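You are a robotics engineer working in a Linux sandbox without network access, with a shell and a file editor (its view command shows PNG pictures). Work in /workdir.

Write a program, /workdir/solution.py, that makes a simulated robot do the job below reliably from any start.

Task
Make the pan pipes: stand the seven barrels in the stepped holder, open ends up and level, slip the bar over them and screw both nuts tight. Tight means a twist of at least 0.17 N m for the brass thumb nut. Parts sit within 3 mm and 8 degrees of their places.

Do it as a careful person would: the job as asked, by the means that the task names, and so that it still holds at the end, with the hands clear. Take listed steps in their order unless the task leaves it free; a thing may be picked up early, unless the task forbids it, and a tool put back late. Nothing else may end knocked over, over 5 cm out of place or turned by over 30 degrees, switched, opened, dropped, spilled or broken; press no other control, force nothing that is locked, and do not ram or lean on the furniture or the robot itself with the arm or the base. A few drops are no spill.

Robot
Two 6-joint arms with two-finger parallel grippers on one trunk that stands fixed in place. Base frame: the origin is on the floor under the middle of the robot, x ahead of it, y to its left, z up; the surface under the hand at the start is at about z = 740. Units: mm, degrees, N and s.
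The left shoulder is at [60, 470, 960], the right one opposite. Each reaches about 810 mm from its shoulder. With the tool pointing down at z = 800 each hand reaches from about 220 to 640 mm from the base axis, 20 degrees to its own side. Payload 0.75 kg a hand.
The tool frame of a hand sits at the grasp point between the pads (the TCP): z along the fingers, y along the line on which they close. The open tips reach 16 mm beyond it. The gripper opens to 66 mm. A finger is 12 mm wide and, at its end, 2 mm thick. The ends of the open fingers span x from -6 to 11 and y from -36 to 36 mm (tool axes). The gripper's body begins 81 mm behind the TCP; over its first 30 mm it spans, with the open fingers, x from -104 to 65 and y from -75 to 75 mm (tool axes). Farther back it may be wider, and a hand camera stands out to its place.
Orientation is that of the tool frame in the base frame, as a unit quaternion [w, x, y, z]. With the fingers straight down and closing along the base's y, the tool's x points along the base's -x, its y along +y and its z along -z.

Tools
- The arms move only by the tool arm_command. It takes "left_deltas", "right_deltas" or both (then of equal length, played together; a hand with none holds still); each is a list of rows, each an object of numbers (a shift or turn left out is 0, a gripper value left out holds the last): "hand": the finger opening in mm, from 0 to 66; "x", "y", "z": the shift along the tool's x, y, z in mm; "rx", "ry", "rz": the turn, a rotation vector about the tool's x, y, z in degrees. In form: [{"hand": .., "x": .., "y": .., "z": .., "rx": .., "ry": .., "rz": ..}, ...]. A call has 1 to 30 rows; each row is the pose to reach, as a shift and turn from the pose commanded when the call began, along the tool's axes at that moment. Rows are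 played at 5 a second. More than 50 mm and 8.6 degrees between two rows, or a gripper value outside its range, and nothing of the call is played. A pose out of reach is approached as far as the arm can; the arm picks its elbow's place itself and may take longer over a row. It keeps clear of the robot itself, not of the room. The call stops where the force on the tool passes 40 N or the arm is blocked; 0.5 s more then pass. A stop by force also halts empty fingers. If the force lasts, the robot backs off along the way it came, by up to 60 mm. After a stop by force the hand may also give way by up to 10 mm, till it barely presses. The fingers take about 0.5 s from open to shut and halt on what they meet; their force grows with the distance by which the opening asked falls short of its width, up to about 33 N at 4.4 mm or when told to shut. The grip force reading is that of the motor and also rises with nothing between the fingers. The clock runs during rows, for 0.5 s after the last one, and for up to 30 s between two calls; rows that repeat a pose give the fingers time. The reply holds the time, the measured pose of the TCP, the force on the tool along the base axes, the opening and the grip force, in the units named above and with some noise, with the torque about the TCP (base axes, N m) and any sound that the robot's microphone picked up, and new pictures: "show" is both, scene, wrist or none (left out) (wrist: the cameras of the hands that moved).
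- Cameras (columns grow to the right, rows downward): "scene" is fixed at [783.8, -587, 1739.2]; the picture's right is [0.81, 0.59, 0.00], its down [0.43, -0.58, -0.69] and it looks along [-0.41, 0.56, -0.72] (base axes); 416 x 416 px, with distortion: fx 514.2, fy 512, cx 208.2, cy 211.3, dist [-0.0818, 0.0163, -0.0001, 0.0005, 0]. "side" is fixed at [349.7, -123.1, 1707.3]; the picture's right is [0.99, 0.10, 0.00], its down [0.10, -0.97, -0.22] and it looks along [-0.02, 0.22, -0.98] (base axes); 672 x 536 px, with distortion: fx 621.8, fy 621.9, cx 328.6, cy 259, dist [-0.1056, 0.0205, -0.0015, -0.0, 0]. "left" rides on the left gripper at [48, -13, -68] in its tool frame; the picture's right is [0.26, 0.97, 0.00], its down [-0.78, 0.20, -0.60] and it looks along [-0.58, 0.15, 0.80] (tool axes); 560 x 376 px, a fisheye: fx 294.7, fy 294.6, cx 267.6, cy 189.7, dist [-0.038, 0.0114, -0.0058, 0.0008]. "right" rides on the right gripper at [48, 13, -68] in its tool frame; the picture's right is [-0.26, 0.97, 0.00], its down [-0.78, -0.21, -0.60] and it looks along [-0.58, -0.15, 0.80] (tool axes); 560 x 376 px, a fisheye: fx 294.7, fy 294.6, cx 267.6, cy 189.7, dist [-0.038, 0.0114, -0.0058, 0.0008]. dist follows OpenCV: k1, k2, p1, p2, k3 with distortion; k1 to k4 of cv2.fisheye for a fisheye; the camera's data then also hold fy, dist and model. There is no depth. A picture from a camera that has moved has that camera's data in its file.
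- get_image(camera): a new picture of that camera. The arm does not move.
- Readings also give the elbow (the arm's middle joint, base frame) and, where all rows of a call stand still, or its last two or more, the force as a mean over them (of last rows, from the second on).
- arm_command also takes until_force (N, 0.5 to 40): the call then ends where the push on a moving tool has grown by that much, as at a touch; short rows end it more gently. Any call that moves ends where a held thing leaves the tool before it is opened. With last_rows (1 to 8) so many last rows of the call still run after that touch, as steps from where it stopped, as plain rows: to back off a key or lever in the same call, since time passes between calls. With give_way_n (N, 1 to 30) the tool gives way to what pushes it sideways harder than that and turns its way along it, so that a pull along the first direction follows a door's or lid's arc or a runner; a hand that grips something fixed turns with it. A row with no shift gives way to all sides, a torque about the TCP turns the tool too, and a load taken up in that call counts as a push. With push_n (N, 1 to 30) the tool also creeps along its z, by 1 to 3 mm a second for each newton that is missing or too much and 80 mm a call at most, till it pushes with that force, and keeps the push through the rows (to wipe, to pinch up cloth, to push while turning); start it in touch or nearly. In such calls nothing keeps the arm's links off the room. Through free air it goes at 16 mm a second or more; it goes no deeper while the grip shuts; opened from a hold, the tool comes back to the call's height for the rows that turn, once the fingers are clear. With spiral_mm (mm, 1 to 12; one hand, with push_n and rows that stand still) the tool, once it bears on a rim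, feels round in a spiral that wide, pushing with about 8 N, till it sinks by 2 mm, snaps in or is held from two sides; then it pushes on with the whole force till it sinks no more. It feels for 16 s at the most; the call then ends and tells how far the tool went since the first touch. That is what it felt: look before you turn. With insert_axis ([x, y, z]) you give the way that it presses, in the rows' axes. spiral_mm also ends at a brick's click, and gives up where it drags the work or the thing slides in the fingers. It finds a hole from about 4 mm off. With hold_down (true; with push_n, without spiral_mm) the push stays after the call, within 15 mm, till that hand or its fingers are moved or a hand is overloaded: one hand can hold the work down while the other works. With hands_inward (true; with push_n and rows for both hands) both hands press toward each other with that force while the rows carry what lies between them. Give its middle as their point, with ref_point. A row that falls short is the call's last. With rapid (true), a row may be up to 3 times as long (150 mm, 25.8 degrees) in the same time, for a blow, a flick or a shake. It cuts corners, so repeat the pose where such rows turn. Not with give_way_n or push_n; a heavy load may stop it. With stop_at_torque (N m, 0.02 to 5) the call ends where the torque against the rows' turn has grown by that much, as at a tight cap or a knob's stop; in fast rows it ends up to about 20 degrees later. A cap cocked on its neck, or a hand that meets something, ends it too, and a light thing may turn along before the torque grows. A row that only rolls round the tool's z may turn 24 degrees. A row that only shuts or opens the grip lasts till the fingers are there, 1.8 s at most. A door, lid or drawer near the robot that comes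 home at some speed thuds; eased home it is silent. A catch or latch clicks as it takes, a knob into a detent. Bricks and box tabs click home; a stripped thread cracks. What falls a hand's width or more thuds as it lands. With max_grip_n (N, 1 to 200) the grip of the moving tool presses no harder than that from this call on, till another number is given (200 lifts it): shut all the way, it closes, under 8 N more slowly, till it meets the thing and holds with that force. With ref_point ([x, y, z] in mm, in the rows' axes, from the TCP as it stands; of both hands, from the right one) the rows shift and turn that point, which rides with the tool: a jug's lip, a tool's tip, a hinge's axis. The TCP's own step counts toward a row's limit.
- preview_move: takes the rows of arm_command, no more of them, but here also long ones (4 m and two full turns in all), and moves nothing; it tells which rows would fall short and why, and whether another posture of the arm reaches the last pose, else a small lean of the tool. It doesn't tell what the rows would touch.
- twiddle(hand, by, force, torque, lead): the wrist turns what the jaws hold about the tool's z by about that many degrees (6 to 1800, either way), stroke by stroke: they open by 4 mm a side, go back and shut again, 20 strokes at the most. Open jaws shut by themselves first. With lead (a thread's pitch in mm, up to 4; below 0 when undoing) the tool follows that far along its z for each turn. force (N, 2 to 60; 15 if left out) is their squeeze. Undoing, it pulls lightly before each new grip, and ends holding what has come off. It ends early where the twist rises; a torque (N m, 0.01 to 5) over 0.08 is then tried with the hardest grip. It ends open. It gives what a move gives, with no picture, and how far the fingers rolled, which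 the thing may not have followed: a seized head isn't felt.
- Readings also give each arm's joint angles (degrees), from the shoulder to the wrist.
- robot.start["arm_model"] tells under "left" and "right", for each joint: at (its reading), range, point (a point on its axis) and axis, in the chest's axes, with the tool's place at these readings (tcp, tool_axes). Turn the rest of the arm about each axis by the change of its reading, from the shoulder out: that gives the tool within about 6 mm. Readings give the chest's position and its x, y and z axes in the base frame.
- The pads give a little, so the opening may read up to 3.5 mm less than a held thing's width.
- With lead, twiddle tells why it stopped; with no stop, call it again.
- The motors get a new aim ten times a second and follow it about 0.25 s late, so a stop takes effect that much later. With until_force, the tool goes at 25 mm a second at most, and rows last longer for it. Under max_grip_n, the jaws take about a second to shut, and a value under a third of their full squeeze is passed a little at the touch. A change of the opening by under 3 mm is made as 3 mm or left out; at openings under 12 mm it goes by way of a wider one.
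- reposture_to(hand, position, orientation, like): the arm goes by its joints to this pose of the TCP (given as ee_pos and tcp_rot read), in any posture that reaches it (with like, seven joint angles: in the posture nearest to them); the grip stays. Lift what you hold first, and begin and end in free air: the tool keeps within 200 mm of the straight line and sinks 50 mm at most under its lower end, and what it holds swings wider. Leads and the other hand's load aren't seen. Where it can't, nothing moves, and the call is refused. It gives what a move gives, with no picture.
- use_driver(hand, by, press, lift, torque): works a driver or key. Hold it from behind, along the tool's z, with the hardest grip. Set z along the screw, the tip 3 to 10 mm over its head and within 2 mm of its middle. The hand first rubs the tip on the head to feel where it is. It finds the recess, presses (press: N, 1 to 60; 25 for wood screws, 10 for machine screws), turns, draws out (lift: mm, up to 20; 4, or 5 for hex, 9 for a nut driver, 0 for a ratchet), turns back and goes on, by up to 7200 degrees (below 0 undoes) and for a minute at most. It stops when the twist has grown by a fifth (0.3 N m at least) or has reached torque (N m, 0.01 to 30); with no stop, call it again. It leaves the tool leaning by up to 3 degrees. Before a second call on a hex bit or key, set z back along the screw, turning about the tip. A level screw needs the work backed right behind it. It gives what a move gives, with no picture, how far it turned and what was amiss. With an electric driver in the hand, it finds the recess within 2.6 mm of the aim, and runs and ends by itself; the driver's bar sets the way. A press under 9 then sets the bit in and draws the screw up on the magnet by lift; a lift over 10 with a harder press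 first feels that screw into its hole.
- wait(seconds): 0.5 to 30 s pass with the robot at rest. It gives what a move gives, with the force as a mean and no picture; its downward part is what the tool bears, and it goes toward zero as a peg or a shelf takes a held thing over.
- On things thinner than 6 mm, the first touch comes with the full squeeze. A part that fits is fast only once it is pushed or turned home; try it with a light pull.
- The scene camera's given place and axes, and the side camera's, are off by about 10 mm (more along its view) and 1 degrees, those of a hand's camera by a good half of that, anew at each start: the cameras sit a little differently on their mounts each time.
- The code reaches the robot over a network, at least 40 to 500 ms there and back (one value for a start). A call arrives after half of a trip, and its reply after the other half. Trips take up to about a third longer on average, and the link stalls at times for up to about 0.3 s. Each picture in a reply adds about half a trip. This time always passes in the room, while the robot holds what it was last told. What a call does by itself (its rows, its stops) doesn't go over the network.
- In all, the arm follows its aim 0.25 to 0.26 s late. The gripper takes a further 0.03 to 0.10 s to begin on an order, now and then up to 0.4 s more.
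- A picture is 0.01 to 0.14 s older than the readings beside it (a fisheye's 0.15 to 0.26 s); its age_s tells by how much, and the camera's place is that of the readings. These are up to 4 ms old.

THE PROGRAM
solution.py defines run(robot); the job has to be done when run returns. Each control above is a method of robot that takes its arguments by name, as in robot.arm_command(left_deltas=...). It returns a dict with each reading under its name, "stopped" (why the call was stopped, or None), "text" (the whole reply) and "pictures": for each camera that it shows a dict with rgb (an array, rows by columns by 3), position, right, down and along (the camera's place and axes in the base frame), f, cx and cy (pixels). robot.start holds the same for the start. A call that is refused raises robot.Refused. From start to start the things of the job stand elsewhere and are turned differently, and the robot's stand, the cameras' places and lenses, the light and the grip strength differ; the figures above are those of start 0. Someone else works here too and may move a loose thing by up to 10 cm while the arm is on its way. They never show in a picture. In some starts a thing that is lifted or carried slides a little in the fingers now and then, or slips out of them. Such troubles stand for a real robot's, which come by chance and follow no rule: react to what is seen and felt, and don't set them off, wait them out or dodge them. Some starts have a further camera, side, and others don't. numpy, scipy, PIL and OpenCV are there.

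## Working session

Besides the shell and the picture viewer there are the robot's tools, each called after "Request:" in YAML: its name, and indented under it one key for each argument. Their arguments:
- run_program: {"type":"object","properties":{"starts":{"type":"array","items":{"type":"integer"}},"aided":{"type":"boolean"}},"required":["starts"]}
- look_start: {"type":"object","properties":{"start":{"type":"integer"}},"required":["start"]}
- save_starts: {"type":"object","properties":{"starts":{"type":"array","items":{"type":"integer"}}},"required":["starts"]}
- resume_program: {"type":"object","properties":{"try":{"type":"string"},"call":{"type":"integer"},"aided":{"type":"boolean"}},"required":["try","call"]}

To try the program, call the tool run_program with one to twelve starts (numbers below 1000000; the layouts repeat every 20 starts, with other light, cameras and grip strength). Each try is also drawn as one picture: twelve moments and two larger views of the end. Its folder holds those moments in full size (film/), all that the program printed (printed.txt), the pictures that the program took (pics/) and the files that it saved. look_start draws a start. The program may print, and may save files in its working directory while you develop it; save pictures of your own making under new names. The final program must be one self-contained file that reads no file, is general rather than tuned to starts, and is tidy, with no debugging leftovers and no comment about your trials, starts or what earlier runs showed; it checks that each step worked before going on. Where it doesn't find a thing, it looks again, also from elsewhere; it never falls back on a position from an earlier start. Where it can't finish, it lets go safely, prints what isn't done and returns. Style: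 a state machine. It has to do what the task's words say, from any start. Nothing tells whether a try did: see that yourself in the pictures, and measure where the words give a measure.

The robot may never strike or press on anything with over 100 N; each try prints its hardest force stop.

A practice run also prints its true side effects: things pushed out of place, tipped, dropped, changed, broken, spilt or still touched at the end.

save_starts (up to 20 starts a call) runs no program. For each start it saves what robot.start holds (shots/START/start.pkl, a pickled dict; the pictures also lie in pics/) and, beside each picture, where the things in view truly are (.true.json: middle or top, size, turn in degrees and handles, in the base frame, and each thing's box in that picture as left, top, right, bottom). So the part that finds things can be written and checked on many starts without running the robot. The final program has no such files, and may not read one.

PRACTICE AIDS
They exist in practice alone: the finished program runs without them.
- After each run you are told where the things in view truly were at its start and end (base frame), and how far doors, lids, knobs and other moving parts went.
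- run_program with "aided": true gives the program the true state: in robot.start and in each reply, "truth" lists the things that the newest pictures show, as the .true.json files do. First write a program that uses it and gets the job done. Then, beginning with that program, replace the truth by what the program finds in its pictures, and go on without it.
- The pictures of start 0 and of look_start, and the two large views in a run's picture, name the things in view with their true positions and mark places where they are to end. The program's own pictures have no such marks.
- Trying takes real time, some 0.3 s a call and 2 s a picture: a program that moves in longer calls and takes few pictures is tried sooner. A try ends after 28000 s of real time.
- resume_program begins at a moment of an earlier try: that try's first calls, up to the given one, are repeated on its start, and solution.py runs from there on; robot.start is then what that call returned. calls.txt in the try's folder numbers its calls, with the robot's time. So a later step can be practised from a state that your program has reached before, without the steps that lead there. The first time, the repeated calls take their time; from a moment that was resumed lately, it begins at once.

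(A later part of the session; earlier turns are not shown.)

```bash
cd /workdir; cat src/track.py src/kit.py
```

```text
# ---------------------------------------------------------------- finding modelled edges in pictures

PAINT = {'table': (188, 188, 153), 'board': (86, 115, 128), 'ply': (157, 154, 117), 'block': (128, 110, 79),
         'bar': (137, 114, 88), 'hole': (38, 34, 22), 'steel': (150, 155, 160), 'label': (205, 215, 212),
         'finger': (42, 46, 44), 'brass': (150, 135, 48), 'pink': (165, 110, 138), 'purple': (100, 72, 143),
         'blue': (58, 85, 150), 'green': (54, 130, 76), 'yellow': (160, 148, 44), 'orange': (165, 105, 39),
         'red': (140, 57, 47)}
PAINTS = list(PAINT)
SHADES = np.log(np.array(list(PAINT.values()), float) + 8)
GLOSSY = PAINTS.index('pink')


class Solid:
    """A convex piece: a prism given by the corners of its two ends, or a cylinder along z."""

    def __init__(self, paint, corners=None, centre=None, radius=0, half=0, traced=True):
        self.paint, self.traced = PAINTS.index(paint), traced
        self.round = corners is None
        if self.round:
            self.centre, self.radius, self.half = np.array(centre, float), radius, half
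            self.reach = math.hypot(radius, half)
            turns = np.arange(16) * math.pi / 8
            self.corners = self.centre + [(radius * math.cos(a), radius * math.sin(a), z)
                                          for z in (-half, half) for a in turns]
            return
        self.corners = np.array(corners, float)
        self.centre = self.corners.mean(0)
        self.reach = np.linalg.norm(self.corners - self.centre, axis=1).max()
        n = len(self.corners) // 2
        ring = [(i, (i + 1) % n) for i in range(n)]
        self.links = np.array(ring + [(a + n, b + n) for a, b in ring] + [(i, i + n) for i in range(n)])
        a, b, c = self.corners[np.array([(0, 1, 2), (n, n + 1, n + 2)] + [(i, j, j + n) for i, j in ring]).T]
        normals = unit(np.cross(b - a, c - a))
        self.normals = normals * np.sign(((a - self.centre) * normals).sum(1))[:, None]
        self.offsets = (a * self.normals).sum(1)

    def hit(self, eye, rays):
        """Distance at which each ray enters the solid; inf where it misses."""
        if self.round:
            o = eye - self.centre
            a = np.maximum((rays[:, :2] ** 2).sum(1), 1e-12)
            b = rays[:, :2] @ o[:2]
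            disc = b * b - a * (o[:2] @ o[:2] - self.radius ** 2)
            root = np.sqrt(np.maximum(disc, 0))
            caps = (np.array([-self.half, self.half]) - o[2]) / (rays[:, 2:] + 1e-12)
            near = np.maximum((-b - root) / a, caps.min(1))
            far = np.where(disc > 0, np.minimum((-b + root) / a, caps.max(1)), -np.inf)
        else:
            slope = rays @ self.normals.T + 1e-12
            at = (self.offsets - self.normals @ eye) / slope
            near, far = np.where(slope < 0, at, -np.inf).max(1), np.where(slope > 0, at, np.inf).min(1)
        return np.where((near < far) & (near > 0), near, np.inf)

    def outline(self, eye, pitch):
        """Points and directions along the edges, about pitch radians apart as seen from eye.

        The sheen of a glossy tube blurs its flanks inward, so these points are numbered in opposite pairs.
        """
        step = max(pitch * np.linalg.norm(self.centre - eye), .5)
        points, tangents, pairs, ends = [], [], [], []
        if self.round:
            n = max(12, int(4 * math.pi * self.radius / step))
            turns = (np.arange(n) + .5) * 2 * math.pi / n
            ring = np.stack([np.cos(turns), np.sin(turns), 0 * turns], 1)
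            for z in [self.half] if self.half < .1 else [self.half, -self.half]:
                points.append(self.centre + ring * self.radius + [0, 0, z])
                tangents.append(np.cross(UP, ring))
                pairs.append(np.zeros(n, int))
            o = eye - self.centre
            if math.hypot(o[0], o[1]) > self.radius * 1.05 and self.half >= .1:
                for side in (-1, 1):
                    a = math.atan2(o[1], o[0]) + side * math.acos(self.radius / math.hypot(o[0], o[1]))
                    p = self.centre + self.radius * np.array([math.cos(a), math.sin(a), 0])
                    ends.append((p - UP * self.half, p + UP * self.half))
        else:
            ends = self.corners[self.links]
        for a, b in ends:
            n = max(1, min(48, int(np.linalg.norm(b - a) / step + 1e-6)))
            points.append(a + ((np.arange(n) + .5) / n)[:, None] * (b - a))
            tangents.append(np.tile(unit(b - a), (n, 1)))
            pairs.append(np.arange(1, n + 1) * (self.paint >= GLOSSY))
        return np.vstack(points), np.vstack(tangents), np.concatenate(pairs)


def box(paint, xs, ys, zs, traced=True):
    ring = [(xs[0], ys[0]), (xs[1], ys[0]), (xs[1], ys[1]), (xs[0], ys[1])]
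    return Solid(paint, [(x, y, z) for z in zs for x, y in ring], traced=traced)


def cylinder(paint, x, y, zs, radius, traced=True):
    return Solid(paint, centre=(x, y, (zs[0] + zs[1]) / 2), radius=radius, half=(zs[1] - zs[0]) / 2, traced=traced)


def opening(x, y, z, radius, traced=True):
    return cylinder('hole', x, y, (z - .03, z + .03), radius, traced)


def cast(parts, rays):
    """Depth, paint and part index of the first thing on each camera ray. A part is (pose in the camera, solids)."""
    depth, paint, owner = np.full(len(rays), np.inf), np.zeros(len(rays), int), np.full(len(rays), -1)
    for index, (pose, solids) in enumerate(parts):
        eye, local = inv(pose)[:3, 3], rays @ pose[:3, :3]
        for solid in solids:
            way = solid.centre - eye
            gap = way @ way - solid.reach ** 2
            near = np.flatnonzero(local @ way > math.sqrt(gap)) if gap > 0 else np.arange(len(rays))
            if len(near):
                at = solid.hit(eye, local[near])
                first = at < depth[near]
                near = near[first]
                depth[near], paint[near], owner[near] = at[first], solid.paint, index
    return depth, paint, owner


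def sample(image, pixels):
    if not pixels.size:
        return np.zeros(pixels.shape[:-1] + image.shape[2:])
    flat = pixels.reshape(len(pixels), -1, 2).astype(np.float32)
    values = cv2.remap(image, flat[..., 0], flat[..., 1], cv2.INTER_LINEAR, borderMode=cv2.BORDER_REPLICATE)
    return values.reshape(pixels.shape[:-1] + image.shape[2:])


class Edges:
    """Visible edge points of some parts, with the colour step to be expected across each."""

    def __init__(self, view, parts, wanted, pitch):
        found = [(np.zeros((0, 3)), np.zeros((0, 3)), np.zeros(0, int), np.zeros(0, int))]
        for index in wanted:
            pose, solids = parts[index]
            for solid in solids:
                if solid.traced:
                    p, t, pair = solid.outline(inv(pose)[:3, 3], pitch)
                    found.append((apply(pose, p), t @ pose[:3, :3].T, np.full(len(p), index),
                                  np.where(pair, pair + 50 * index, 0)))
        self.point, tangent, self.owner, self.pair = (np.concatenate(a) for a in zip(*found))
        self.pixel = view.project(self.point)
        self.normal = unit(view.project(self.point + tangent * .1) - self.pixel)[:, ::-1] * [1, -1]
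        self.keep(view.sees(self.point))
        self.keep(cast(parts, unit(self.point))[0] > np.linalg.norm(self.point, axis=1) - 1.5)
        across = self.pixel[:, None] + self.normal[:, None] * np.array([-3, -.6, .6, 3])[:, None]
        _, paint, owner = (a.reshape(-1, 4) for a in cast(parts, view.rays(across.reshape(-1, 2))))
        self.paints = paint[:, 1:3]
        self.dark = np.isin(self.paints, [PAINTS.index('hole'), PAINTS.index('finger')]).any(1) & (self.pair == 0)
        step = SHADES[paint[:, 1]] - SHADES[paint[:, 2]]
        self.weights = unit(step - np.where(self.dark, 0, .85 + .15 * (self.pair > 0))[:, None] * step.mean(1)[:, None])
        self.contrast = (step * self.weights).sum(1)
        outer, outer_owner = paint[:, [0, 3]], owner[:, [0, 3]]
        rim = (outer == PAINTS.index('hole')) & (outer_owner == owner[:, 1:3]) & (self.paints >= GLOSSY)
        clean = ((outer == self.paints) | rim).all(1)
        own = (owner[:, 1:3] == self.owner[:, None]).any(1)
        self.keep(clean & own & (self.contrast > .2) & (paint != PAINTS.index('steel')).all(1))
        self.keep((self.pair == 0) | (np.bincount(self.pair, minlength=1)[self.pair] == 2))

    def keep(self, which):
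        for name, values in vars(self).items():
            setattr(self, name, values[which])

    def paired(self, values):
        """These values, with those of each pair of points replaced by their mean."""
        sums = np.zeros((self.pair.max() + 1,) + values.shape[1:])
        np.add.at(sums, self.pair, values)
        return np.where((self.pair > 0).reshape((-1,) + (1,) * (values.ndim - 1)), sums[self.pair] / 2, values)

    def search(self, view, reach):
        """Offset along each normal of the matching step within about reach pixels, and whether there is one."""
        soft = self.pair > 0
        reach = reach + 1.5 * soft
        steps = np.arange(-math.ceil(reach.max()) - 4, math.ceil(reach.max()) + 4.01, .5)
        lines = self.pixel[:, None] + self.normal[:, None] * steps[:, None]
        side = self.normal[:, None, ::-1] * [1.3, -1.3]
        colours = sum(sample(view.rgb, lines + k * side) for k in (-1, 0, 1)) / 3
        shade = (np.log(colours + 8) * self.weights[:, None]).sum(2)
        drop = np.where(soft[:, None], shade[:, 3:-13] - shade[:, 13:-3], shade[:, 5:-11] - shade[:, 11:-5])
        drop /= self.contrast[:, None]
        rows, away = np.arange(len(drop)), abs(steps[8:-8]) / reach[:, None]
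        best = (np.minimum(drop, 1 + .1 * drop) * np.exp(-.35 * away ** 2) * (away <= 1)).argmax(1)
        found = (drop[rows, best] > .25) & (abs(steps[best + 8]) < reach - .5)
        near = colours[rows[:, None], best[:, None] + np.arange(17)]
        change = near[:, 2:4].sum(1) - near[:, -4:-2].sum(1)
        mix = (near * (change - soft[:, None] * change.mean(1, keepdims=True))[:, None]).sum(2)
        slope = (mix[:, :-2] - mix[:, 2:]) * (abs(np.arange(-7, 8)) <= 5 + 2 * soft[:, None])
        slope = np.maximum(slope - .4 * slope.max(1, keepdims=True), 0) + 1e-9
        offset = steps[best + 8] + slope @ np.arange(-3.5, 3.6, .5) / slope.sum(1)
        return self.paired(offset), self.paired(found * 1.0) == 1

    def slopes(self, view):
        """How each point's offset along its normal changes with a shift and turn in the camera's frame."""
        moved = view.project(self.point[:, None] + np.eye(3) * .01) - self.pixel[:, None]
        slopes = (moved * self.normal[:, None]).sum(2) / .01
        return self.paired(np.hstack([slopes, np.cross(self.point, slopes)]))

    def best_of(self, view, steps):
        """Of some shifts and turns in the camera's frame, the one that lays the edges best on the picture."""
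        shade, scores = cv2.GaussianBlur(np.log(view.rgb + 8), (0, 0), 2), []
        for some in np.array_split(steps, len(steps) // 400 + 1):
            pixels = view.project(self.point @ rot(some[:, 3:]).transpose(0, 2, 1) + some[:, None, :3])
            drop = sample(shade, pixels - self.normal * 4) - sample(shade, pixels + self.normal * 4)
            scores.append(np.clip((drop * self.weights).sum(2) / self.contrast, -.6, .6).mean(1))
        return steps[np.concatenate(scores).argmax()]


TABLE_Z = 740.0
BOARD_TOP, BOARD_HALF = 11.0, (110, 260)
BARRELS = {'pink': (58.3, 60, -220), 'purple': (65.4, 0, 190), 'blue': (73.4, -60, 130), 'green': (82.4, 60, 220),
           'yellow': (87.3, 60, -160), 'orange': (98.0, 0, -190), 'red': (110.0, 60, 160)}
BARREL_RADIUS, SOCKET_TOP = 6.0, 29.0
HOLDER_AT, BAR_AT = (45, 0, 0), (-50, -20, 19)
HOLE_PITCH, STEP_PLUS_LENGTH, POST_TOP, STUD_TOP, STUD_Y = 17.0, 155.7, 102.0, 122.0, 88.0
HOLE_DEPTH, NUTS = 26.7, {'left nut': STUD_Y, 'right nut': -STUD_Y}
BAR_THICK, NUT_HEIGHT, NUT_COLLAR, NUT_RADIUS = 8.0, 14.0, 4.0, 11.85


def hole_mouth(name):
    return np.array([0, (list(BARRELS).index(name) - 3) * HOLE_PITCH, STEP_PLUS_LENGTH - BARRELS[name][0]])


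def board_solids():
    (x, y), top = BOARD_HALF, BOARD_TOP
    solids = [box('board', (-x, x), (-y, y), (top - .5, top)),
              box('table', (.1 - x, x - .1), (.1 - y, y - .1), (0, top - .5), False),
              box('label', (-105.3, -90.9), (-55, 55), (top, top + .2)),
              box('block', (19.6, 70.4), (-11.8, 11.8), (top, 36))]
    for s in (-1, 1):
        solids += [box('block', (19.6, 70.4), (s * 70.7, s * 112.4), (top, 36)),
                   box('block', (-69.8, -30.2), (s * 70 - 23.7, s * 70 - 16.3), (top, 19))]
    return solids + [box('block', (x - 13.4, x + 13.4), (y - 13.4, y + 13.4), (top, SOCKET_TOP))
                     for _, x, y in BARRELS.values()]


def holder_solids():
    solids = []
    for s in (-1, 1):
        solids += [box('ply', (-13, 13), (s * 59.6, s * 99.9), (BOARD_TOP, POST_TOP)),
                   cylinder('steel', 0, s * STUD_Y, (POST_TOP, STUD_TOP), 3, False)]
    for name in BARRELS:
        _, y, z = hole_mouth(name)
        solids += [box('ply', (-13, 13), (y - HOLE_PITCH / 2, y + HOLE_PITCH / 2), (BOARD_TOP, z)), opening(0, y, z, 6.2)]
    return solids


def bar_solids():
    solids = []
    for s in (-1, 1):
        solids += [box('bar', (-13.8, 13.8), (s * 60.2, s * 99.8), (0, BAR_THICK)),
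                   box('bar', (s * 7.5, s * 13.8), (-60.2, 60.2), (0, BAR_THICK)),
                   opening(0, s * STUD_Y, BAR_THICK, 3.6)]
    return solids


def barrel_solids(name):
    length = BARRELS[name][0]
    return [cylinder(name, 0, 0, (0, length), BARREL_RADIUS - .1), opening(0, 0, length, 4.7, False)]


def nut_solids():
    """The flanks mirror their surroundings, so only the top face and its hole are traced."""
    return [cylinder('brass', 0, 0, (NUT_HEIGHT - .1, NUT_HEIGHT), NUT_RADIUS), opening(0, 0, NUT_HEIGHT, 3.3),
            cylinder('steel', 0, 0, (NUT_COLLAR, NUT_HEIGHT - .1), NUT_RADIUS - .1, False),
            cylinder('steel', 0, 0, (0, NUT_COLLAR), 6.5, False), opening(0, 0, 0, 3.3, False)]


def finger_solids(width):
    """The fingertips, and unpainted blocks that hide what lies behind the knuckles."""
    rings = {15.4: ((-1.4, -.06), (8.6, -.06), (8.6, 1.55), (-1.4, 1.55)),
             -25: ((-16, 4.07), (10.8, 4.07), (16.2, 20.5), (-16, 20.5))}
    solids = []
    for s in (-1, 1):
        solids += [Solid('finger', [(x, s * (width / 2 + y), z) for z, ring in rings.items() for x, y in ring]),
                   box('steel', (-30, 22), (s * (width / 2 + 16), s * (width / 2 + 50)), (-22, -75), False),
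                   box('steel', (-30, 12), (s * (width / 2 + 3), s * (width / 2 + 24)), (-23, -75), False)]
    return solids


def board_guesses(view):
    """The two likeliest poses of the board in the base frame, from its blue outline in one picture."""
    cell, centre, half = 8.0, np.array([420.0, 50.0]), 75
    grid = np.stack(np.meshgrid(*[np.arange(-half, half + 1) * cell] * 2), -1)
    shade = cv2.GaussianBlur(np.log(view.rgb + 8), (0, 0), 1)
    blue = shade[..., 2] - shade[..., 0]
    x, y = np.meshgrid(np.arange(-18, 19) * cell, np.arange(-37, 38) * cell)
    outside = np.maximum(abs(x) - BOARD_HALF[0], abs(y) - BOARD_HALF[1])
    inner, outer = (outside < -6) & (outside > -30), (outside > 6) & (outside < 30)
    pattern = (inner / inner.sum() - outer / outer.sum()).astype(np.float32)
    best = (-np.inf,)
    for angle in np.radians(np.arange(-90, 90, 3)):
        plane = yawed(angle, [*centre, TABLE_Z + BOARD_TOP])
        points = apply(inv(view.given) @ plane, np.dstack([grid, 0 * grid[..., 0]]))
        seen = view.sees(points)
        values = sample(blue, view.project(points))
        if seen.sum() < 200:
            continue
        flat = np.clip(values - np.percentile(values[seen], 15) - .3, -.25, .25) * seen
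        _, score, _, (i, j) = cv2.minMaxLoc(cv2.matchTemplate(flat.astype(np.float32), pattern, cv2.TM_CCORR))
        if score > best[0]:
            best = (score, plane @ frame(None, [*grid[j + 37, i + 18], -BOARD_TOP]))
    return [best[1], best[1] @ yawed(math.pi)] if len(best) > 1 else []
```

```bash
cd /workdir; cat src/world.py src/blob.py
```

```text
# ---------------------------------------------------------------- what is known, and how well

def spread(shift, turn):
    """Standard errors of a pose: shifts in mm and turns in degrees, each one number or three."""
    return np.r_[np.ones(3) * shift, np.ones(3) * turn * DEG]


def grid(*axes):
    return np.array(list(itertools.product(*axes)), float)


class Node:
    """An uncertain pose (in the board's frame, or the tool frame of the arm that carries it) or six joint offsets."""

    def __init__(self, slot, pose, solids=(), arm=None):
        self.slot, self.pose, self.solids, self.arm, self.known = slot, pose, solids, arm, True


class World:
    """One Kalman filter over the board, the parts, the arms' joint offsets and the hand cameras' mounts."""

    def __init__(self):
        self.nodes, self.cov, self.parts = [], np.zeros((0, 0)), {}
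        self.site = self.add(shifted(z=TABLE_Z), spread(0, 0))
        self.add_part('board', np.eye(4), board_solids(), spread(0, 0))
        self.add_part('holder', shifted(*HOLDER_AT), holder_solids(), spread((1, 1, .1), (.1, .1, .5)))
        self.add_part('bar', shifted(*BAR_AT), bar_solids(), spread((2, 2, .1), (.1, .1, 1)))
        for name, (_, x, y) in BARRELS.items():
            self.add_part(name, shifted(x, y, BOARD_TOP), barrel_solids(name), spread((.5, .5, .1), 1))
        for name, y in NUTS.items():
            self.add_part(name, shifted(0, 2.5 * y, BOARD_TOP), nut_solids(), spread(0, 0))
            self.parts[name].known = False

    def add(self, pose, errors, solids=(), arm=None):
        node = Node(slice(len(self.cov), len(self.cov) + 6), pose, solids, arm)
        self.nodes.append(node)
        self.cov = np.pad(self.cov, (0, 6))
        self.loosen(node, errors)
        return node

    def add_part(self, name, pose, solids, errors):
        self.parts[name] = self.add(pose, errors, solids)

    def loosen(self, node, errors, about=None):
        """Allow for further errors, in the node's own axes or about another frame given like its pose."""
        lever = np.eye(6) if about is None else adjoint(inv(node.pose) @ about)
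        self.cov[node.slot, node.slot] += lever * np.square(errors) @ lever.T

    def put(self, node, pose, errors, arm=None, about=None):
        """Forget all about a node and give it a new pose."""
        node.pose, node.arm, node.known = pose, arm, True
        self.cov[node.slot], self.cov[:, node.slot] = 0, 0
        self.loosen(node, errors, about)

    def pose_of(self, name):
        part = self.parts[name]
        return part.arm.tool() @ part.pose if part.arm else part.pose

    def save(self):
        return [node.pose for node in self.nodes], self.cov.copy()

    def restore(self, state):
        for node, pose in zip(self.nodes, state[0]):
            node.pose = pose
        self.cov = state[1].copy()

    def scene(self, arm):
        """What this arm's camera has before it: names, poses in the camera with solids, and their Jacobians."""
        eye = inv(arm.mount.pose)
        pose, jacobian = arm.chain.forward(arm.q + arm.bias.pose)
        hand = eye @ inv(arm.slack.pose)
        site = hand @ inv(pose) @ self.site.pose
        carried, resting = np.zeros((2, 6, len(self.cov)))
        carried[:, arm.mount.slot] = resting[:, arm.mount.slot] = -np.eye(6)
        resting[:, arm.slack.slot], resting[:, self.site.slot] = -adjoint(eye), adjoint(site)
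        resting[:, arm.bias.slot] = -adjoint(hand @ frame(pose[:3, :3].T)) @ jacobian
        names, parts, jacobians = ['fingers'], [(eye, finger_solids(arm.width))], [carried]
        for name, part in self.parts.items():
            if part.known and part.arm in (arm, None):
                names.append(name)
                parts.append(((eye if part.arm else site) @ part.pose, part.solids))
                jacobians.append((carried if part.arm else resting).copy())
                jacobians[-1][:, part.slot] = adjoint(parts[-1][0])
        return names, parts, np.array(jacobians)

    def edges(self, arm, view, wanted, pitch=.016):
        names, parts, jacobians = self.scene(arm)
        edges = Edges(view, parts, [i for i, name in enumerate(names) if name in wanted], pitch)
        return names, edges, jacobians

    def shift(self, step):
        for node in self.nodes:
            node.pose = node.pose + step[node.slot] if node.pose.ndim == 1 else node.pose @ twist(step[node.slot])

    def snap(self, arm, view, wanted, steps):
        """A coarse start for fit: take the best of some steps of the named parts in the camera's frame."""
        names, edges, jacobians = self.edges(arm, view, wanted, .025)
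        if len(edges.point) > 10:
            h = jacobians[names.index(wanted[0])]
            gain = self.cov @ h.T @ np.linalg.inv(h @ self.cov @ h.T + np.diag(spread(.2, .05) ** 2))
            self.shift(gain @ edges.best_of(view, steps))

    def fit(self, arm, view, wanted, rounds=3):
        """Draw the named parts' edges onto the picture. Tells for each how many there are and what share matches."""
        moved, size = np.zeros(len(self.cov)), np.eye(len(self.cov))
        for remaining in range(rounds, -1, -1):
            names, edges, jacobians = self.edges(arm, view, wanted)
            if len(edges.point) < 10:
                return {}
            slopes = np.einsum('ni,nij->nj', edges.slopes(view), jacobians[edges.owner])
            doubt = np.sqrt(((slopes @ self.cov) * slopes).sum(1))
            reach = 3 + np.minimum(2.5 * doubt, 11) * (remaining / rounds) ** 2
            offset, found = edges.search(view, reach)
            step = 0 * moved
            for k in range(7):
                scale = np.maximum(reach * .6 * .7 ** k, reach * .2)
                weight = found / (1 + ((offset - slopes @ step) / scale) ** 2) ** 2 / .8 ** 2
                normal = size + self.cov @ slopes.T @ (slopes * weight[:, None])
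                step = np.linalg.solve(normal, self.cov @ (slopes.T @ (weight * offset)) - moved)
            self.shift(step)
            moved += step
        self.cov = np.linalg.solve(normal, self.cov)
        self.cov = (self.cov + self.cov.T) / 2
        good = found & (abs(offset - slopes @ step) < 1)
        return {names[i]: (np.sum(edges.owner == i), good[edges.owner == i].mean()) for i in set(edges.owner)}

    def observe(self, arm, view, wanted, rounds=3):
        """Learn from a hand picture. Returns the parts that it confirms and those that it refutes."""
        self.put(arm.slack, np.eye(4), spread(.5, .1))
        self.loosen(arm.bias, .03 * DEG + .002 * abs(arm.q - arm.q_seen))
        arm.q_seen = arm.q
        for name in wanted:
            if name not in ('fingers', 'board'):
                part = self.parts[name]
                if part.arm:
                    self.loosen(part, spread((.1, .03, .3), (.1, .5, .1)), shifted(3, 0, 10))
                else:
                    self.loosen(part, spread((.2, .2, .05), .05))
        before, refuted = self.save(), set()
        while True:
            marks = self.fit(arm, view, set(wanted) - refuted, rounds)
            poor = {name for name, (count, share) in marks.items() if count >= 12 and share < .5}
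            if not poor:
                return {name for name, (count, _) in marks.items() if count >= 12}, refuted
            self.restore(before)
            refuted |= poor


# ---------------------------------------------------------------- finding a loose part by its colour

TONE_AXES = unit([[1, -1, 0], [1, 1, -2], [1, 1, 1]])
TONES = SHADES @ TONE_AXES.T


class Sight:
    """A hand picture, its camera's pose, the known things before it, and the part that is sought."""

    def __init__(self, view, camera, parts, piece):
        self.view, self.camera, self.parts, self.piece = view, camera, parts, piece

    def shows(self, points):
        points = apply(inv(self.camera), points)
        distances = np.linalg.norm(points, axis=1)
        return self.view.sees(points) & (distances < 420) & (cast(self.parts, unit(points))[0] > distances)

    def patch(self, middle, spare=14):
        point = apply(inv(self.camera), middle)
        half = 1.15 * self.view.focus[0] * math.atan((self.piece.radius + spare) / np.linalg.norm(point))
        return Patch(self, self.view.project(point) - half, (2 * half, 2 * half), half / (28 if self.piece.small else 50))

    def spots(self):
        """Places where enough of the part's paint shows."""
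        patch, spots = Patch(self, np.zeros(2), self.view.rgb.shape[1::-1], 2), []
        mask = (patch.evidence > .4).reshape(patch.pixels.shape[:2]).astype(np.uint8)
        mask = cv2.morphologyEx(cv2.morphologyEx(mask, cv2.MORPH_OPEN, np.ones((2, 2))), cv2.MORPH_CLOSE, np.ones((5, 5)))
        count, labels = cv2.connectedComponents(mask)
        for label in range(1, count):
            inside = labels.ravel() == label
            ray = self.camera[:3, :3] @ unit(patch.rays[inside].mean(0))
            if ray[2] < -.3:
                distance = min(np.median(patch.depth[inside]), -self.camera[2, 3] / ray[2]) + 8 / ray[2]
                if inside.sum() * (2 * distance / self.view.focus[0]) ** 2 > 8 * self.piece.radius:
                    spots.append(self.camera[:3, 3] + ray * distance)
        return spots


class Patch:
    """Some pixels of a sight, and how far each speaks for the part's paint rather than for the known things there."""

    def __init__(self, sight, corner, size, stride):
        view, self.camera, self.solids = sight.view, sight.camera, sight.piece.solids
        self.pixels = corner + np.stack(np.meshgrid(*[np.arange(0, n, stride) for n in size]), -1)
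        self.rays = view.rays(self.pixels.reshape(-1, 2))
        self.depth, behind, _ = cast(sight.parts, self.rays)
        tones = np.log(sample(cv2.GaussianBlur(view.rgb, (0, 0), .8), self.pixels).reshape(-1, 3) + 8) @ TONE_AXES.T
        hue, expected, own = tones[:, :2], TONES[behind, :2], TONES[self.solids[0].paint, :2]
        plain = np.linalg.norm(hue - expected, axis=1) < .1
        if plain.sum() > 100:
            hue = hue - np.median((hue - expected)[plain], 0)
        misfits = [np.linalg.norm(hue - paint * np.clip((hue * paint).sum(-1) / (paint ** 2).sum(-1), .7, 1.3)[:, None], axis=1)
                   for paint in (expected, own)]
        self.usable = view.sees(self.rays * 100) & ~np.isin(behind, [PAINTS.index('steel'), PAINTS.index('finger')])
        self.evidence = (np.minimum(misfits[0], .15) - np.minimum(misfits[1], .15)) / .15 * self.usable
        sure = self.evidence > .5
        self.dark = np.clip(2 * (np.median(tones[sure, 2]) - tones[:, 2]) - 1.5, -1, 1) if sure.any() else 0 * sure

    def score(self, pose):
        """The share of the patch that speaks for this pose, and the share that the part would cover."""
        depth, paint, _ = cast([(inv(self.camera) @ pose, self.solids)], self.rays)
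        shown = (depth < self.depth + 3) & self.usable
        hole = shown & (paint == PAINTS.index('hole'))
        return np.array([self.evidence[shown].sum() + 2 * self.dark[hole].sum(), shown.sum()]) / len(shown)


def climb(score, pose, pivot, moves, size):
    """Improve a pose by ever smaller tries of some shifts and turns about the point pivot of its own frame."""
    best = score(pose)
    while size > .25:
        start = best
        for move in np.vstack([moves, -moves]) * size:
            about = frame(None, apply(pose, pivot))
            trial = about @ twist(move) @ inv(about) @ pose
            value = score(trial)
            if value > best:
                best, pose = value, trial
        if best == start:
            size /= 2
    return best, pose


def meeting_point(eyes, points):
    """The point nearest to the lines from these eyes through these points."""
    across = [np.eye(3) - .99 * np.outer(ray, ray) for ray in unit(np.subtract(points, eyes))]
    return np.linalg.solve(sum(across), sum(a @ point for a, point in zip(across, points)))


def resting_pose(sights, spot, terrain, berths):
    """The pose at rest that explains these sights best, and how well. It may also sit in one of the berths."""
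    piece = sights[0].piece
    patches = [sight.patch(spot) for sight in sights]

    def gap(pose):
        corners = apply(pose, piece.corners)
        return (corners[:, 2] - terrain.under(corners)).min()

    def score(pose, supported=False):
        evidence, cover = sum(patch.score(pose) for patch in patches)
        return evidence if supported else evidence - .02 * min(abs(gap(pose)), 8) * cover

    moves = np.diag([1, 1, 1] + [1 / piece.radius] * 3)
    poses = [frame(turn, spot) @ shifted(*-piece.middle) for turn in piece.attitudes]
    fits = [(1.06 * score(pose, True), pose) for pose in berths]
    for pose in poses[:2] + sorted(poses[2:], key=score)[-5:]:
        fits.append(climb(score, pose, piece.middle, moves, 4))
        if abs(math.sin(2 * tilt_of(pose))) < .01:
            value, level = climb(score, shifted(z=-gap(pose)) @ pose, piece.middle, moves[[0, 1, 5]], 4)
            fits.append((1.06 * value, level))
    pose = max(fits, key=lambda fit: fit[0])[1]
    evidence, cover = sum(patch.score(pose) for patch in patches)
    return pose, evidence / (cover + 1e-6)
```

```bash
cd /workdir; cat src/plan.py exp/dev.py
```

```text
# ---------------------------------------------------------------- choosing hand poses

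SAFE_Z = 146.0
MARGINS = (1, 4, 8)
PAD = np.array([3.6, 0, 12.5])
BASE_SLAB = box('steel', (-200, 185), (-700, 700), (740, 845))
ROLLS = np.array([yawed(angle) for angle in np.radians(np.arange(0, 360, 15))])


def hand_pose(place, azimuth, tilt=0.0):
    """Fingers down, the camera on the side away from azimuth; with tilt they point toward azimuth."""
    return yawed(azimuth, place) @ frame(rot([0, -tilt, 0]) @ np.diag([-1.0, 1, -1]))


def hand_outline(width):
    """Points on the hand in the tool frame, each with the index of the margin that it keeps."""
    groups = [grid((-22, 2, 26), np.linspace(-76, 76, 9), (-79, -101), [2]),
              grid((-45, -65, -85, -104), (-22, 0, 22), [-98], [2]), grid([-116], (-22, 0, 22), [-120], [2]),
              grid((-35, 0, 35), (-35, 0, 35), np.arange(-120, -240, -28), [2])]
    groups += [grid([x], (-25, 0, 25), [z], [2]) for x, z in ((42, -62), (56, -66), (66, -82), (65, -108))]
    for z in (15.4, 10, 4, -3, -11, -20, -30, -42, -55, -68):
        low, high, inner, outer = (np.interp(-z, (-15.4, 25, 50), ends) for ends in
                                   ((-1.4, -16, -25), (8.6, 16.2, 28), (0, 4, 4), (1.6, 20.5, 25)))
        ys = np.outer((-1, 1), width / 2 + np.array([inner, outer])).ravel()
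        groups.append(grid(np.linspace(low, high, 4), ys, [z], [int(z < 0)]))
    points = np.vstack(groups)
    return points[:, :3], points[:, 3].astype(int)


def along_axis(axis, place):
    """A frame with this z axis and a level y axis."""
    side = unit(np.cross(UP, axis)) if abs(axis[2]) < .99999 else np.array([0, 1.0, 0])
    return frame(np.stack([np.cross(side, axis), side, axis], 1), place)


class Piece:
    """How a part is held and where it belongs. A grip is a tool pose in the part's frame, with a cost."""

    def __init__(self, solids, seat, lead_in, width, grips, homes, drops=(0,), symmetric=True, steepest=90):
        self.solids, self.seat, self.lead_in, self.width, self.symmetric = solids, seat, lead_in, width, symmetric
        self.grips, self.grip_costs = (np.array(column) for column in zip(*grips))
        self.homes, self.drops, self.steepest = homes, drops, steepest
        self.rolls = ROLLS if symmetric else ROLLS[:1]
        self.corners = np.vstack([solid.corners for solid in solids])
        self.middle = (self.corners.min(0) + self.corners.max(0)) / 2
        self.radius = np.linalg.norm(self.corners - self.middle, axis=1).max()
        self.opening, self.parted, self.small = width + 16, width + 8, bool(self.radius < 20)
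        headings = range(0, 360, 15) if symmetric else range(-90, 90, 10)
        angles = [(0, 0), (0, 180 * symmetric)] + list(itertools.product(headings, (45, 90, 135) if symmetric else (0, 90)))
        self.attitudes = Rotation.from_euler('ZY', angles, degrees=True).as_matrix()

    def bottom(self, pose):
        return apply(pose, self.corners)[:, 2].min()

    def pinched(self, pose):
        """This pose in the tool frame as the pads set it right: square to them and midway between them."""
        on_axis = np.array([0, 0, apply(inv(pose), PAD)[2]])
        if self.symmetric:
            axis = unit(pose[:3, 2] * (1, 0, 1))
            turn = np.stack([np.cross((0, 1, 0), axis), (0, 1, 0), axis], 1)
        else:
            turn = rot(np.cross(pose[:3, 0], (0, np.sign(pose[1, 0]), 0))) @ pose[:3, :3]
        return frame(turn, apply(pose, on_axis) * (1, 0, 1)) @ shifted(*-on_axis)

    def resting(self, axis, place):
        """Its pose with this axis, its middle over place and its lowest point at that height."""
        pose = along_axis(axis, place) @ shifted(*-self.middle)
        return shifted(z=place[2] - self.bottom(pose)) @ pose


def all_pieces():
    pieces = {}
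    for name in reversed(BARRELS):
        length, x, y = BARRELS[name]
        grips = [(hand_pose((0, 0, length - below), 0, tilt * DEG) @ shifted(-PAD[0], 0, -8), cost)
                 for below, cost in ((12, 0), (6, .4)) for tilt in range(-130, 131, 10)]
        pieces[name] = Piece(barrel_solids(name), shifted(*hole_mouth(name) - UP * HOLE_DEPTH), HOLE_DEPTH, 12, grips,
                             [(shifted(x, y, BOARD_TOP), 'fit', SOCKET_TOP - BOARD_TOP)], (2, 9, 16))
    grips = [(hand_pose((0, 0, z), azimuth * DEG, tilt * DEG) @ shifted(*-PAD), cost)
             for z, cost in ((3.5, 0), (5.5, .2)) for azimuth in (-90, 90) for tilt in range(-35, 36, 5)]
    pieces['bar'] = Piece(bar_solids(), shifted(z=POST_TOP), 27, 27.6, grips, [(shifted(*BAR_AT), 'lay')], symmetric=False)
    grips = [(hand_pose((0, 0, z), 0, tilt * DEG) @ shifted(*-PAD), cost)
             for z, cost in ((5, 0), (7, .1), (9, .2)) for tilt in range(-180, 180, 10)]
    for name, y in NUTS.items():
        pieces[name] = Piece(nut_solids(), shifted(0, y, STUD_TOP - 6), 6, 23.7, grips, [], steepest=36)
    return pieces


PIECES = all_pieces()


class Terrain:
    """The heights of all that stands about, in cells of a millimetre. give loosens the margins of a plan."""

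    HALF = 700

    def __init__(self, world, without=None, give=0):
        self.give = give
        tops = [apply(inv(world.site.pose), BASE_SLAB.corners)]
        for name, part in world.parts.items():
            if part.known and not part.arm and name != without:
                tops += [apply(part.pose, solid.corners) for solid in part.solids]
        self.heights = np.zeros((2 * self.HALF, 2 * self.HALF), np.uint8)
        for corners in sorted(tops, key=lambda corners: corners[:, 2].max()):
            outline = cv2.convexHull(np.rint(corners[:, :2] + self.HALF).astype(np.int32))
            cv2.fillConvexPoly(self.heights, outline, round(corners[:, 2].max()))
        discs = [cv2.getStructuringElement(cv2.MORPH_ELLIPSE, (2 * m + 3, 2 * m + 3)) for m in MARGINS]
        self.padded = np.array([cv2.dilate(self.heights, disc) + m for disc, m in zip(discs, MARGINS)])

    def cells(self, points):
        cells = np.clip(np.rint(points[..., :2] + self.HALF).astype(int), 0, 2 * self.HALF - 1)
        return cells[..., 1], cells[..., 0]

    def under(self, points):
        return self.heights[self.cells(points)]

    def clearance(self, tools, width):
        """For each tool pose, the hand's least height over the padded terrain and its lowest point."""
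        points, margins = hand_outline(width)
        points = points @ tools[:, :3, :3].transpose(0, 2, 1) + tools[:, None, :3, 3]
        return (points[..., 2] - self.padded[(margins, *self.cells(points))]).min(1), points[..., 2].min(1)

    def rate(self, arm, tools, width, load_bottom=np.inf):
        """The cost of bringing the hand straight down to each of these poses; inf where that can't be done."""
        cost = arm.strain(tools, 2 * self.give)
        reached = np.isfinite(cost)
        tools = tools[reached]
        clearance, lowest = self.clearance(tools, width)
        raised = tools.copy()
        raised[:, 2, 3] += np.maximum(SAFE_Z - np.minimum(lowest, load_bottom), 0)
        leaning = (np.arccos(np.clip(-tools[:, 2, 2], -1, 1)) / (45 * DEG)) ** 2 + 10 * tools[:, 2, 1] ** 2
        cost[reached] += np.where(clearance < -self.give, np.inf, .5 * arm.strain(raised, 2 * self.give) + leaning)
        cost[reached] += np.maximum(-clearance, 0)
        return cost

    def free_spots(self, radius):
        """Level places on the board with this much room round them, spread out."""
        room = cv2.distanceTransform((self.heights == BOARD_TOP).astype(np.uint8), cv2.DIST_L2, 5)
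        places, spots = grid(range(-100, 101, 10), range(-250, 251, 10), [BOARD_TOP]), []
        for place in places[np.argsort(-room[self.cells(places)])]:
            if room[self.cells(place)] >= radius and all(np.linalg.norm(place - spot) > 70 for spot in spots):
                spots.append(place)
        return spots[:8]


class Berth:
    """A pose at which a part is taken or let go, and the cheapest way to have it there for each arm and grip.

    Its kind is take, lay (on a level place) or fit (into something, the last lead_in mm of the way).
    """

    def __init__(self, terrain, arms, piece, grips, pose, kind, lead_in=0):
        self.pose, self.lead_in, self.final = pose, lead_in, False
        if kind == 'fit':
            ways = [(shifted(z=drop) @ roll, drop / 25) for drop in piece.drops for roll in piece.rolls
                    if drop <= max(lead_in - 8, 0)]
        else:
            leans = (0, -14, 14) if kind == 'lay' and piece.small else (0,)
            ways = [(roll @ frame(rot([0, lean * DEG, 0]), piece.middle) @ shifted(*-piece.middle), abs(lean) / 20)
                    for lean in leans for roll in piece.rolls]
        poses, extra = (np.array(column) for column in zip(*ways))
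        poses = pose @ poses
        if kind == 'lay':
            poses[:, 2, 3] += [piece.bottom(pose) - piece.bottom(way) for way in poses]
        tools = (poses @ grips[:, None]).reshape(-1, 4, 4)
        width = piece.opening if kind == 'take' else piece.parted
        costs = np.array([terrain.rate(arm, tools, width, piece.bottom(pose)) for arm in arms])
        steepest = (piece.steepest if kind == 'fit' else 53) + 3 * terrain.give
        costs[:, -tools[:, 2, 2] < math.cos(steepest * DEG)] = np.inf
        costs = costs.reshape(len(arms), len(grips), len(ways)) + extra
        self.costs, self.ways = costs.min(2), (inv(pose) @ poses)[costs.argmin(2)]


def rests(terrain, piece):
    """Where and how a part may be set down for a new grip."""
    axes = [roll[:3, 0] for roll in ROLLS[::3]] + [UP] * piece.small if piece.symmetric else []
    poses = [piece.resting(axis, spot) for spot in terrain.free_spots(22) for axis in axes]
    return piece.homes + [(pose, 'lay') for pose in poses if (terrain.under(apply(pose, piece.corners)) == BOARD_TOP).all()]


def route(terrain, arms, piece, seat, start, holder=None, onward=True):
    """The first move on the cheapest way to the seat, by way of rests if need be; without onward, just to a rest.

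    start is the part's pose: at rest, or in the tool frame of the arm holder. Returns the arm, its tool pose in the
    frame of start, the berth to go to and the part's pose in the berth's frame.
    """
    def berth(*place, grips=piece.grips):
        return Berth(terrain, arms, piece, grips, *place)

    if holder:
        grips, first = inv(start)[None], np.array([[0 if arm is holder else np.inf] for arm in arms])
    else:
        take = berth(start, 'take')
        grips, first = piece.grips, take.costs + piece.grip_costs
    places, to_go = [(seat, 'fit', piece.lead_in)], np.array([0 if onward else np.inf])
    puts = [berth(*places[0], grips=grips)]
    if np.isinf(first + puts[0].costs + to_go).all():
        places += rests(terrain, piece)
        puts += [berth(*place, grips=grips) for place in places[1:]]
        takes = [berth(place[0], 'take').costs + piece.grip_costs for place in places[1:]]
        later = [berth(*place) for place in places] if holder else puts
        moves = np.array([[(costs + put.costs).min() + 10 for put in later] for costs in takes]).reshape(-1, len(places))
        to_go = np.r_[to_go, np.full(len(takes), 100 if holder else np.inf)]
        for _ in range(3):
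            to_go[1:] = np.minimum(to_go[1:], (moves + to_go).min(1))
    costs = np.array([first + put.costs + rest for put, rest in zip(puts, to_go)])
    if np.isinf(costs).all():
        raise Trouble('no grip takes it there')
    put, arm, grip = np.unravel_index(costs.argmin(), costs.shape)
    puts[put].final = put == 0
    return arms[arm], grips[grip] if holder else take.ways[arm, grip] @ grips[grip], puts[put], puts[put].ways[arm, grip]


def longest_stroke(terrain, arms, piece, seated):
    """The arm, the tilt and the falling azimuths of the longest clockwise turn that can be given to a nut."""
    azimuths, best = np.radians(np.arange(360, -360, -4)), (0, None, None, None)
    for arm, tilt in itertools.product(arms, np.radians([0, 8, -8, 14, -14, 20, -20, 26, -26, 32, -32])):
        tools = np.array([turning_pose(seated, azimuth, tilt) for azimuth in azimuths])
        free, roomy = (np.isfinite(terrain.rate(arm, tools, width)) for width in (piece.width, piece.parted))
        runs = np.cumsum(~free)
        for run in set(runs[roomy]):
            first, last = np.flatnonzero(roomy & (runs == run))[[0, -1]]
            worth = (last - first) / (1 + abs(tilt) / (20 * DEG))
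            if worth > best[0]:
                best = (worth, arm, tilt, azimuths[first:last + 1])
    if best[0] < 3:
        raise Trouble('no hand has room to turn it')
    return best[1:]


def turning_pose(place, azimuth, tilt):
    return hand_pose(place + 5 * UP + 4 * abs(math.sin(tilt)) * UP, azimuth, tilt) @ shifted(*-PAD)


def viewpoint(terrain, arms, target, scenery, avoid=(), floor=SAFE_Z):
    """The arm and the tool pose, no lower than floor, that show a point best, and not from the directions in avoid."""
    best = (np.inf, None, None)
    for arm in arms:
        tools = np.array([hand_pose((0, 0, 0), azimuth * DEG, tilt * DEG)
                          for azimuth in range(0, 360, 15) for tilt in (-30, -15, 0, 15, 30, 45)])
        sights = tools[:, :3, :3] @ unit(arm.mount.pose[:3, 2] + (0, 0, 1))
        eyes = tools[:, :3, :3] @ arm.mount.pose[:3, 3]
        distances = (floor - terrain.clearance(tools, 66)[1] + eyes[:, 2] - target[2]) / -sights[:, 2]
        distances = np.maximum(distances, 130)
        tools[:, :3, 3] = target - sights * distances[:, None] - eyes
        hidden = cast([(shifted(*-target) @ pose, solids) for pose, solids in scenery], -sights)[0]
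        costs = arm.strain(tools) + distances / 100 + 4 * np.isfinite(hidden) + 6 * (sights[:, 2] + .85) ** 2
        costs += abs(arm.postures(tools) - arm.q).sum(1) * .1
        for sight in avoid:
            costs += 3 * np.exp((sights @ sight - 1) / .15)
        if costs.min() < best[0]:
            best = (costs.min(), arm, tools[costs.argmin()])
    return best[1:]




import pickle, time, sys, os, traceback
np.set_printoptions(suppress=True,precision=1,linewidth=220)
class Rec:
    """records calls"""
    def __init__(s,robot): s._r=robot; s.start=robot.start; s.Refused=robot.Refused; s.log=[('start',{},robot.start)]; s.base=0; s.t=robot.start['time_s']
    def n(s): return s.base+len(s.log)-1
    def __getattr__(s,name):
        if name.startswith('_'): raise AttributeError(name)
        f=getattr(s._r,name)
        def g(**k):
            o=f(**k); s.log.append((name,k,o)); s.t=o.get('time_s',s.t)
            if 'reach' in o.get('text','') : print('   !reach', s.n(),[l[:200] for l in o['text'].split('\n') if 'reach' in l])
            if o.get('stopped'): print('   !stopped', s.n(), o['stopped'][:120])
            for key in o:
                if 'sound' in key or 'heard' in key or 'micro' in key: print('   !sound',s.n(),key,o[key])
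            return o
        return g
def overlay(world,arm,view,wanted,name,s=2):
    names,E,_=world.edges(arm,view,wanted)
    im=cv2.resize(np.clip((view.rgb[...,::-1]/255)**.8*270,0,255).astype(np.uint8),None,fx=s,fy=s,interpolation=cv2.INTER_CUBIC)
    if len(E.point):
        off,ok=E.search(view,np.full(len(E.point),4.))
        for p,n,o,k in zip(E.pixel,E.normal,off,ok):
            a=tuple(((p+.5)*s-.5).round().astype(int))
            cv2.circle(im,a,1,(0,255,0) if k and abs(o)<.8 else (0,0,255),-1)
    cv2.imwrite(name,im,[cv2.IMWRITE_JPEG_QUALITY,80])
def P(T): return f'{T[:3,3]} z{T[:3,2]*57.3}'
def TH(T): return f'th{math.acos(np.clip(-T[2,2],-1,1))/DEG*(-1 if T[2,0]>0 else 1):.0f} az{math.atan2(-T[0,1],T[1,1])/DEG:.0f}'
_fit=World.fit
def fit(s,arm,view,wanted,rounds=3):
    m=_fit(s,arm,view,wanted,rounds); s.marks=m; s.allmarks={**getattr(s,'allmarks',{}),**m}; return m
World.fit=fit
SNAP=[]; STATES=[]; JOB=[]
def truth_of(job,name):
    tr=job.robot.log[-1][2].get('truth') or []
    b=[t for t in (job.robot.start.get('truth') or [])+tr if 'board' in t['name']]
    if not b or name is None: return ''
    b=np.array(b[-1]['centre'],float); b[2]=740; key='nut' if 'nut' in name else 'brown bar' if name=='bar' else name+' felt'
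    c=apply(job.world.pose_of(name),PIECES[name].middle); ts=[t for t in tr if key in t['name']]
    if not ts: return ''
    t=min(ts,key=lambda t:np.linalg.norm(np.array(t['centre'])-b-c)); return f"| est-true {c-(np.array(t['centre'])-b)} tilt {tilt_of(job.world.pose_of(name))/DEG:.0f}/{t['tilt']}"
_obs=World.observe
def observe(s,arm,view,wanted,rounds=3):
    a=arm.tool(); s.allmarks={}; b=pickle.dumps((s,arm)); r=_obs(s,arm,view,wanted,rounds); n=arm.robot.n(); d=difference(a,arm.tool()); job=JOB[0]
    SNAP.append(dict(n=n,side=arm.side,name=job.name,wanted=list(wanted),before=b,after=pickle.dumps((s,arm))))
    print(f'  look {n} {arm.side[0]} {TH(arm.tool())} d',d[:3],np.degrees(d[3:]),' '.join(f'{k}:{c}/{v:.2f}' for k,(c,v) in sorted(s.allmarks.items()) if k in('board','holder','fingers',job.name) or v<.7),'REFUTED '+str(r[1]) if r[1] else '',truth_of(job,job.name) if job.name and job.part.known else '')
    overlay(s,arm,view,wanted,f'o{n:04d}_{arm.side}.jpg'); return r
World.observe=observe
_re=Crew.recheck
def recheck(s,moves,pivot):
    a=s.world.pose_of(s.name); p,g,m=_re(s,moves,pivot); print(f'      recheck gain {g:.3f} match {m:.2f} d',apply(p,pivot)-apply(a,pivot),f'{np.linalg.norm(difference(a,p)[3:])/DEG:.1f}deg', ('hand '+str(apply(inv(s.part.pose),PAD))+' %.1f'%(math.atan2(s.part.pose[0,2],-s.part.pose[2,2])/DEG)) if s.part.arm else P(s.part.pose)); return p,g,m
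Crew.recheck=recheck
_rp=resting_pose
def resting_pose(*a):
    t=time.time(); p,m=_rp(*a); print(f'      resting {time.time()-t:.1f}s spot',a[1],'pose',P(p),f'match {m:.2f}'); return p,m
_ease=Arm.ease
def ease(s,*a,**k):
    _ease(s,*a,**k)
    if not JOB: return
    job=JOB[0]
    if job.holding() and job.berth is not None: print('      ease',s.robot.n(),'gap',job.world.pose_of(job.name)[:3,3]-job.target()[:3,3],'tilt %.1f'%(tilt_of(job.world.pose_of(job.name))/DEG),'F',s.robot.log[-1][2][s.side+'_force'])
Arm.ease=ease
def wrap(name):
    f=getattr(Job,name)
    def g(s,*a,**k):
        print(f'== {name} {s.name} call {s.robot.n()} t {s.robot.t:.0f} real {time.time()-T0:.0f}'); STATES.append(dict(n=s.robot.n(),state=name,job=pickle.dumps(s))); return f(s,*a,**k)
    g.__name__=name; setattr(Job,name,g)
for _n in 'survey choose search pick carry lay insert screw inspect recover give_up leave'.split():
    if _n!='choose': wrap(_n)
Arm.__getstate__=lambda s:{k:v for k,v in vars(s).items() if k not in('robot','view')}
Job.__getstate__=lambda s:{k:v for k,v in vars(s).items() if k!='robot'}
Node.__getstate__=lambda s:{k:v for k,v in vars(s).items() if k!='solids'}
for _c in [v for v in list(globals().values()) if isinstance(v,type) and v.__module__==__name__]:
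    _c.__module__='__main__'; setattr(sys.modules['__main__'],_c.__name__,_c)
def revive(w):
    for n,p in w.parts.items(): p.solids=PIECES[n].solids if n in PIECES else globals()[n+'_solids']()
T0=time.time()
RESUME=None
def run(robot):
    robot=Rec(robot)
    try:
        if RESUME:
            st=[s for s in pickle.load(open(f'/workdir/runs/{RESUME[0]}/states.pkl','rb')) if s['n']==RESUME[1]][-1]
            job=pickle.loads(st['job']); job.robot=robot; robot.base=RESUME[1]; revive(job.world)
            for a in job.arms:
                a.robot=robot
                if a.side in robot.start['pictures']: a.view=View(robot.start['pictures'][a.side])
            JOB.append(job); first=[getattr(job,st['state'])]; survey=job.survey
            job.survey=lambda: first.pop() if first else survey()
            Job.__getstate__=lambda s:{k:v for k,v in vars(s).items() if k not in('robot','survey')}
        else:
            job=Job(robot); JOB.append(job)
        job.run(); print('END t',robot.t,'calls',robot.n(),'troubles',dict(job.troubles),'real %.0f'%(time.time()-T0))
    except Exception: print(traceback.format_exc())
    finally:
        pickle.dump(robot.log,open('log.pkl','wb')); pickle.dump(SNAP,open('snaps.pkl','wb')); pickle.dump(STATES,open('states.pkl','wb'))
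```

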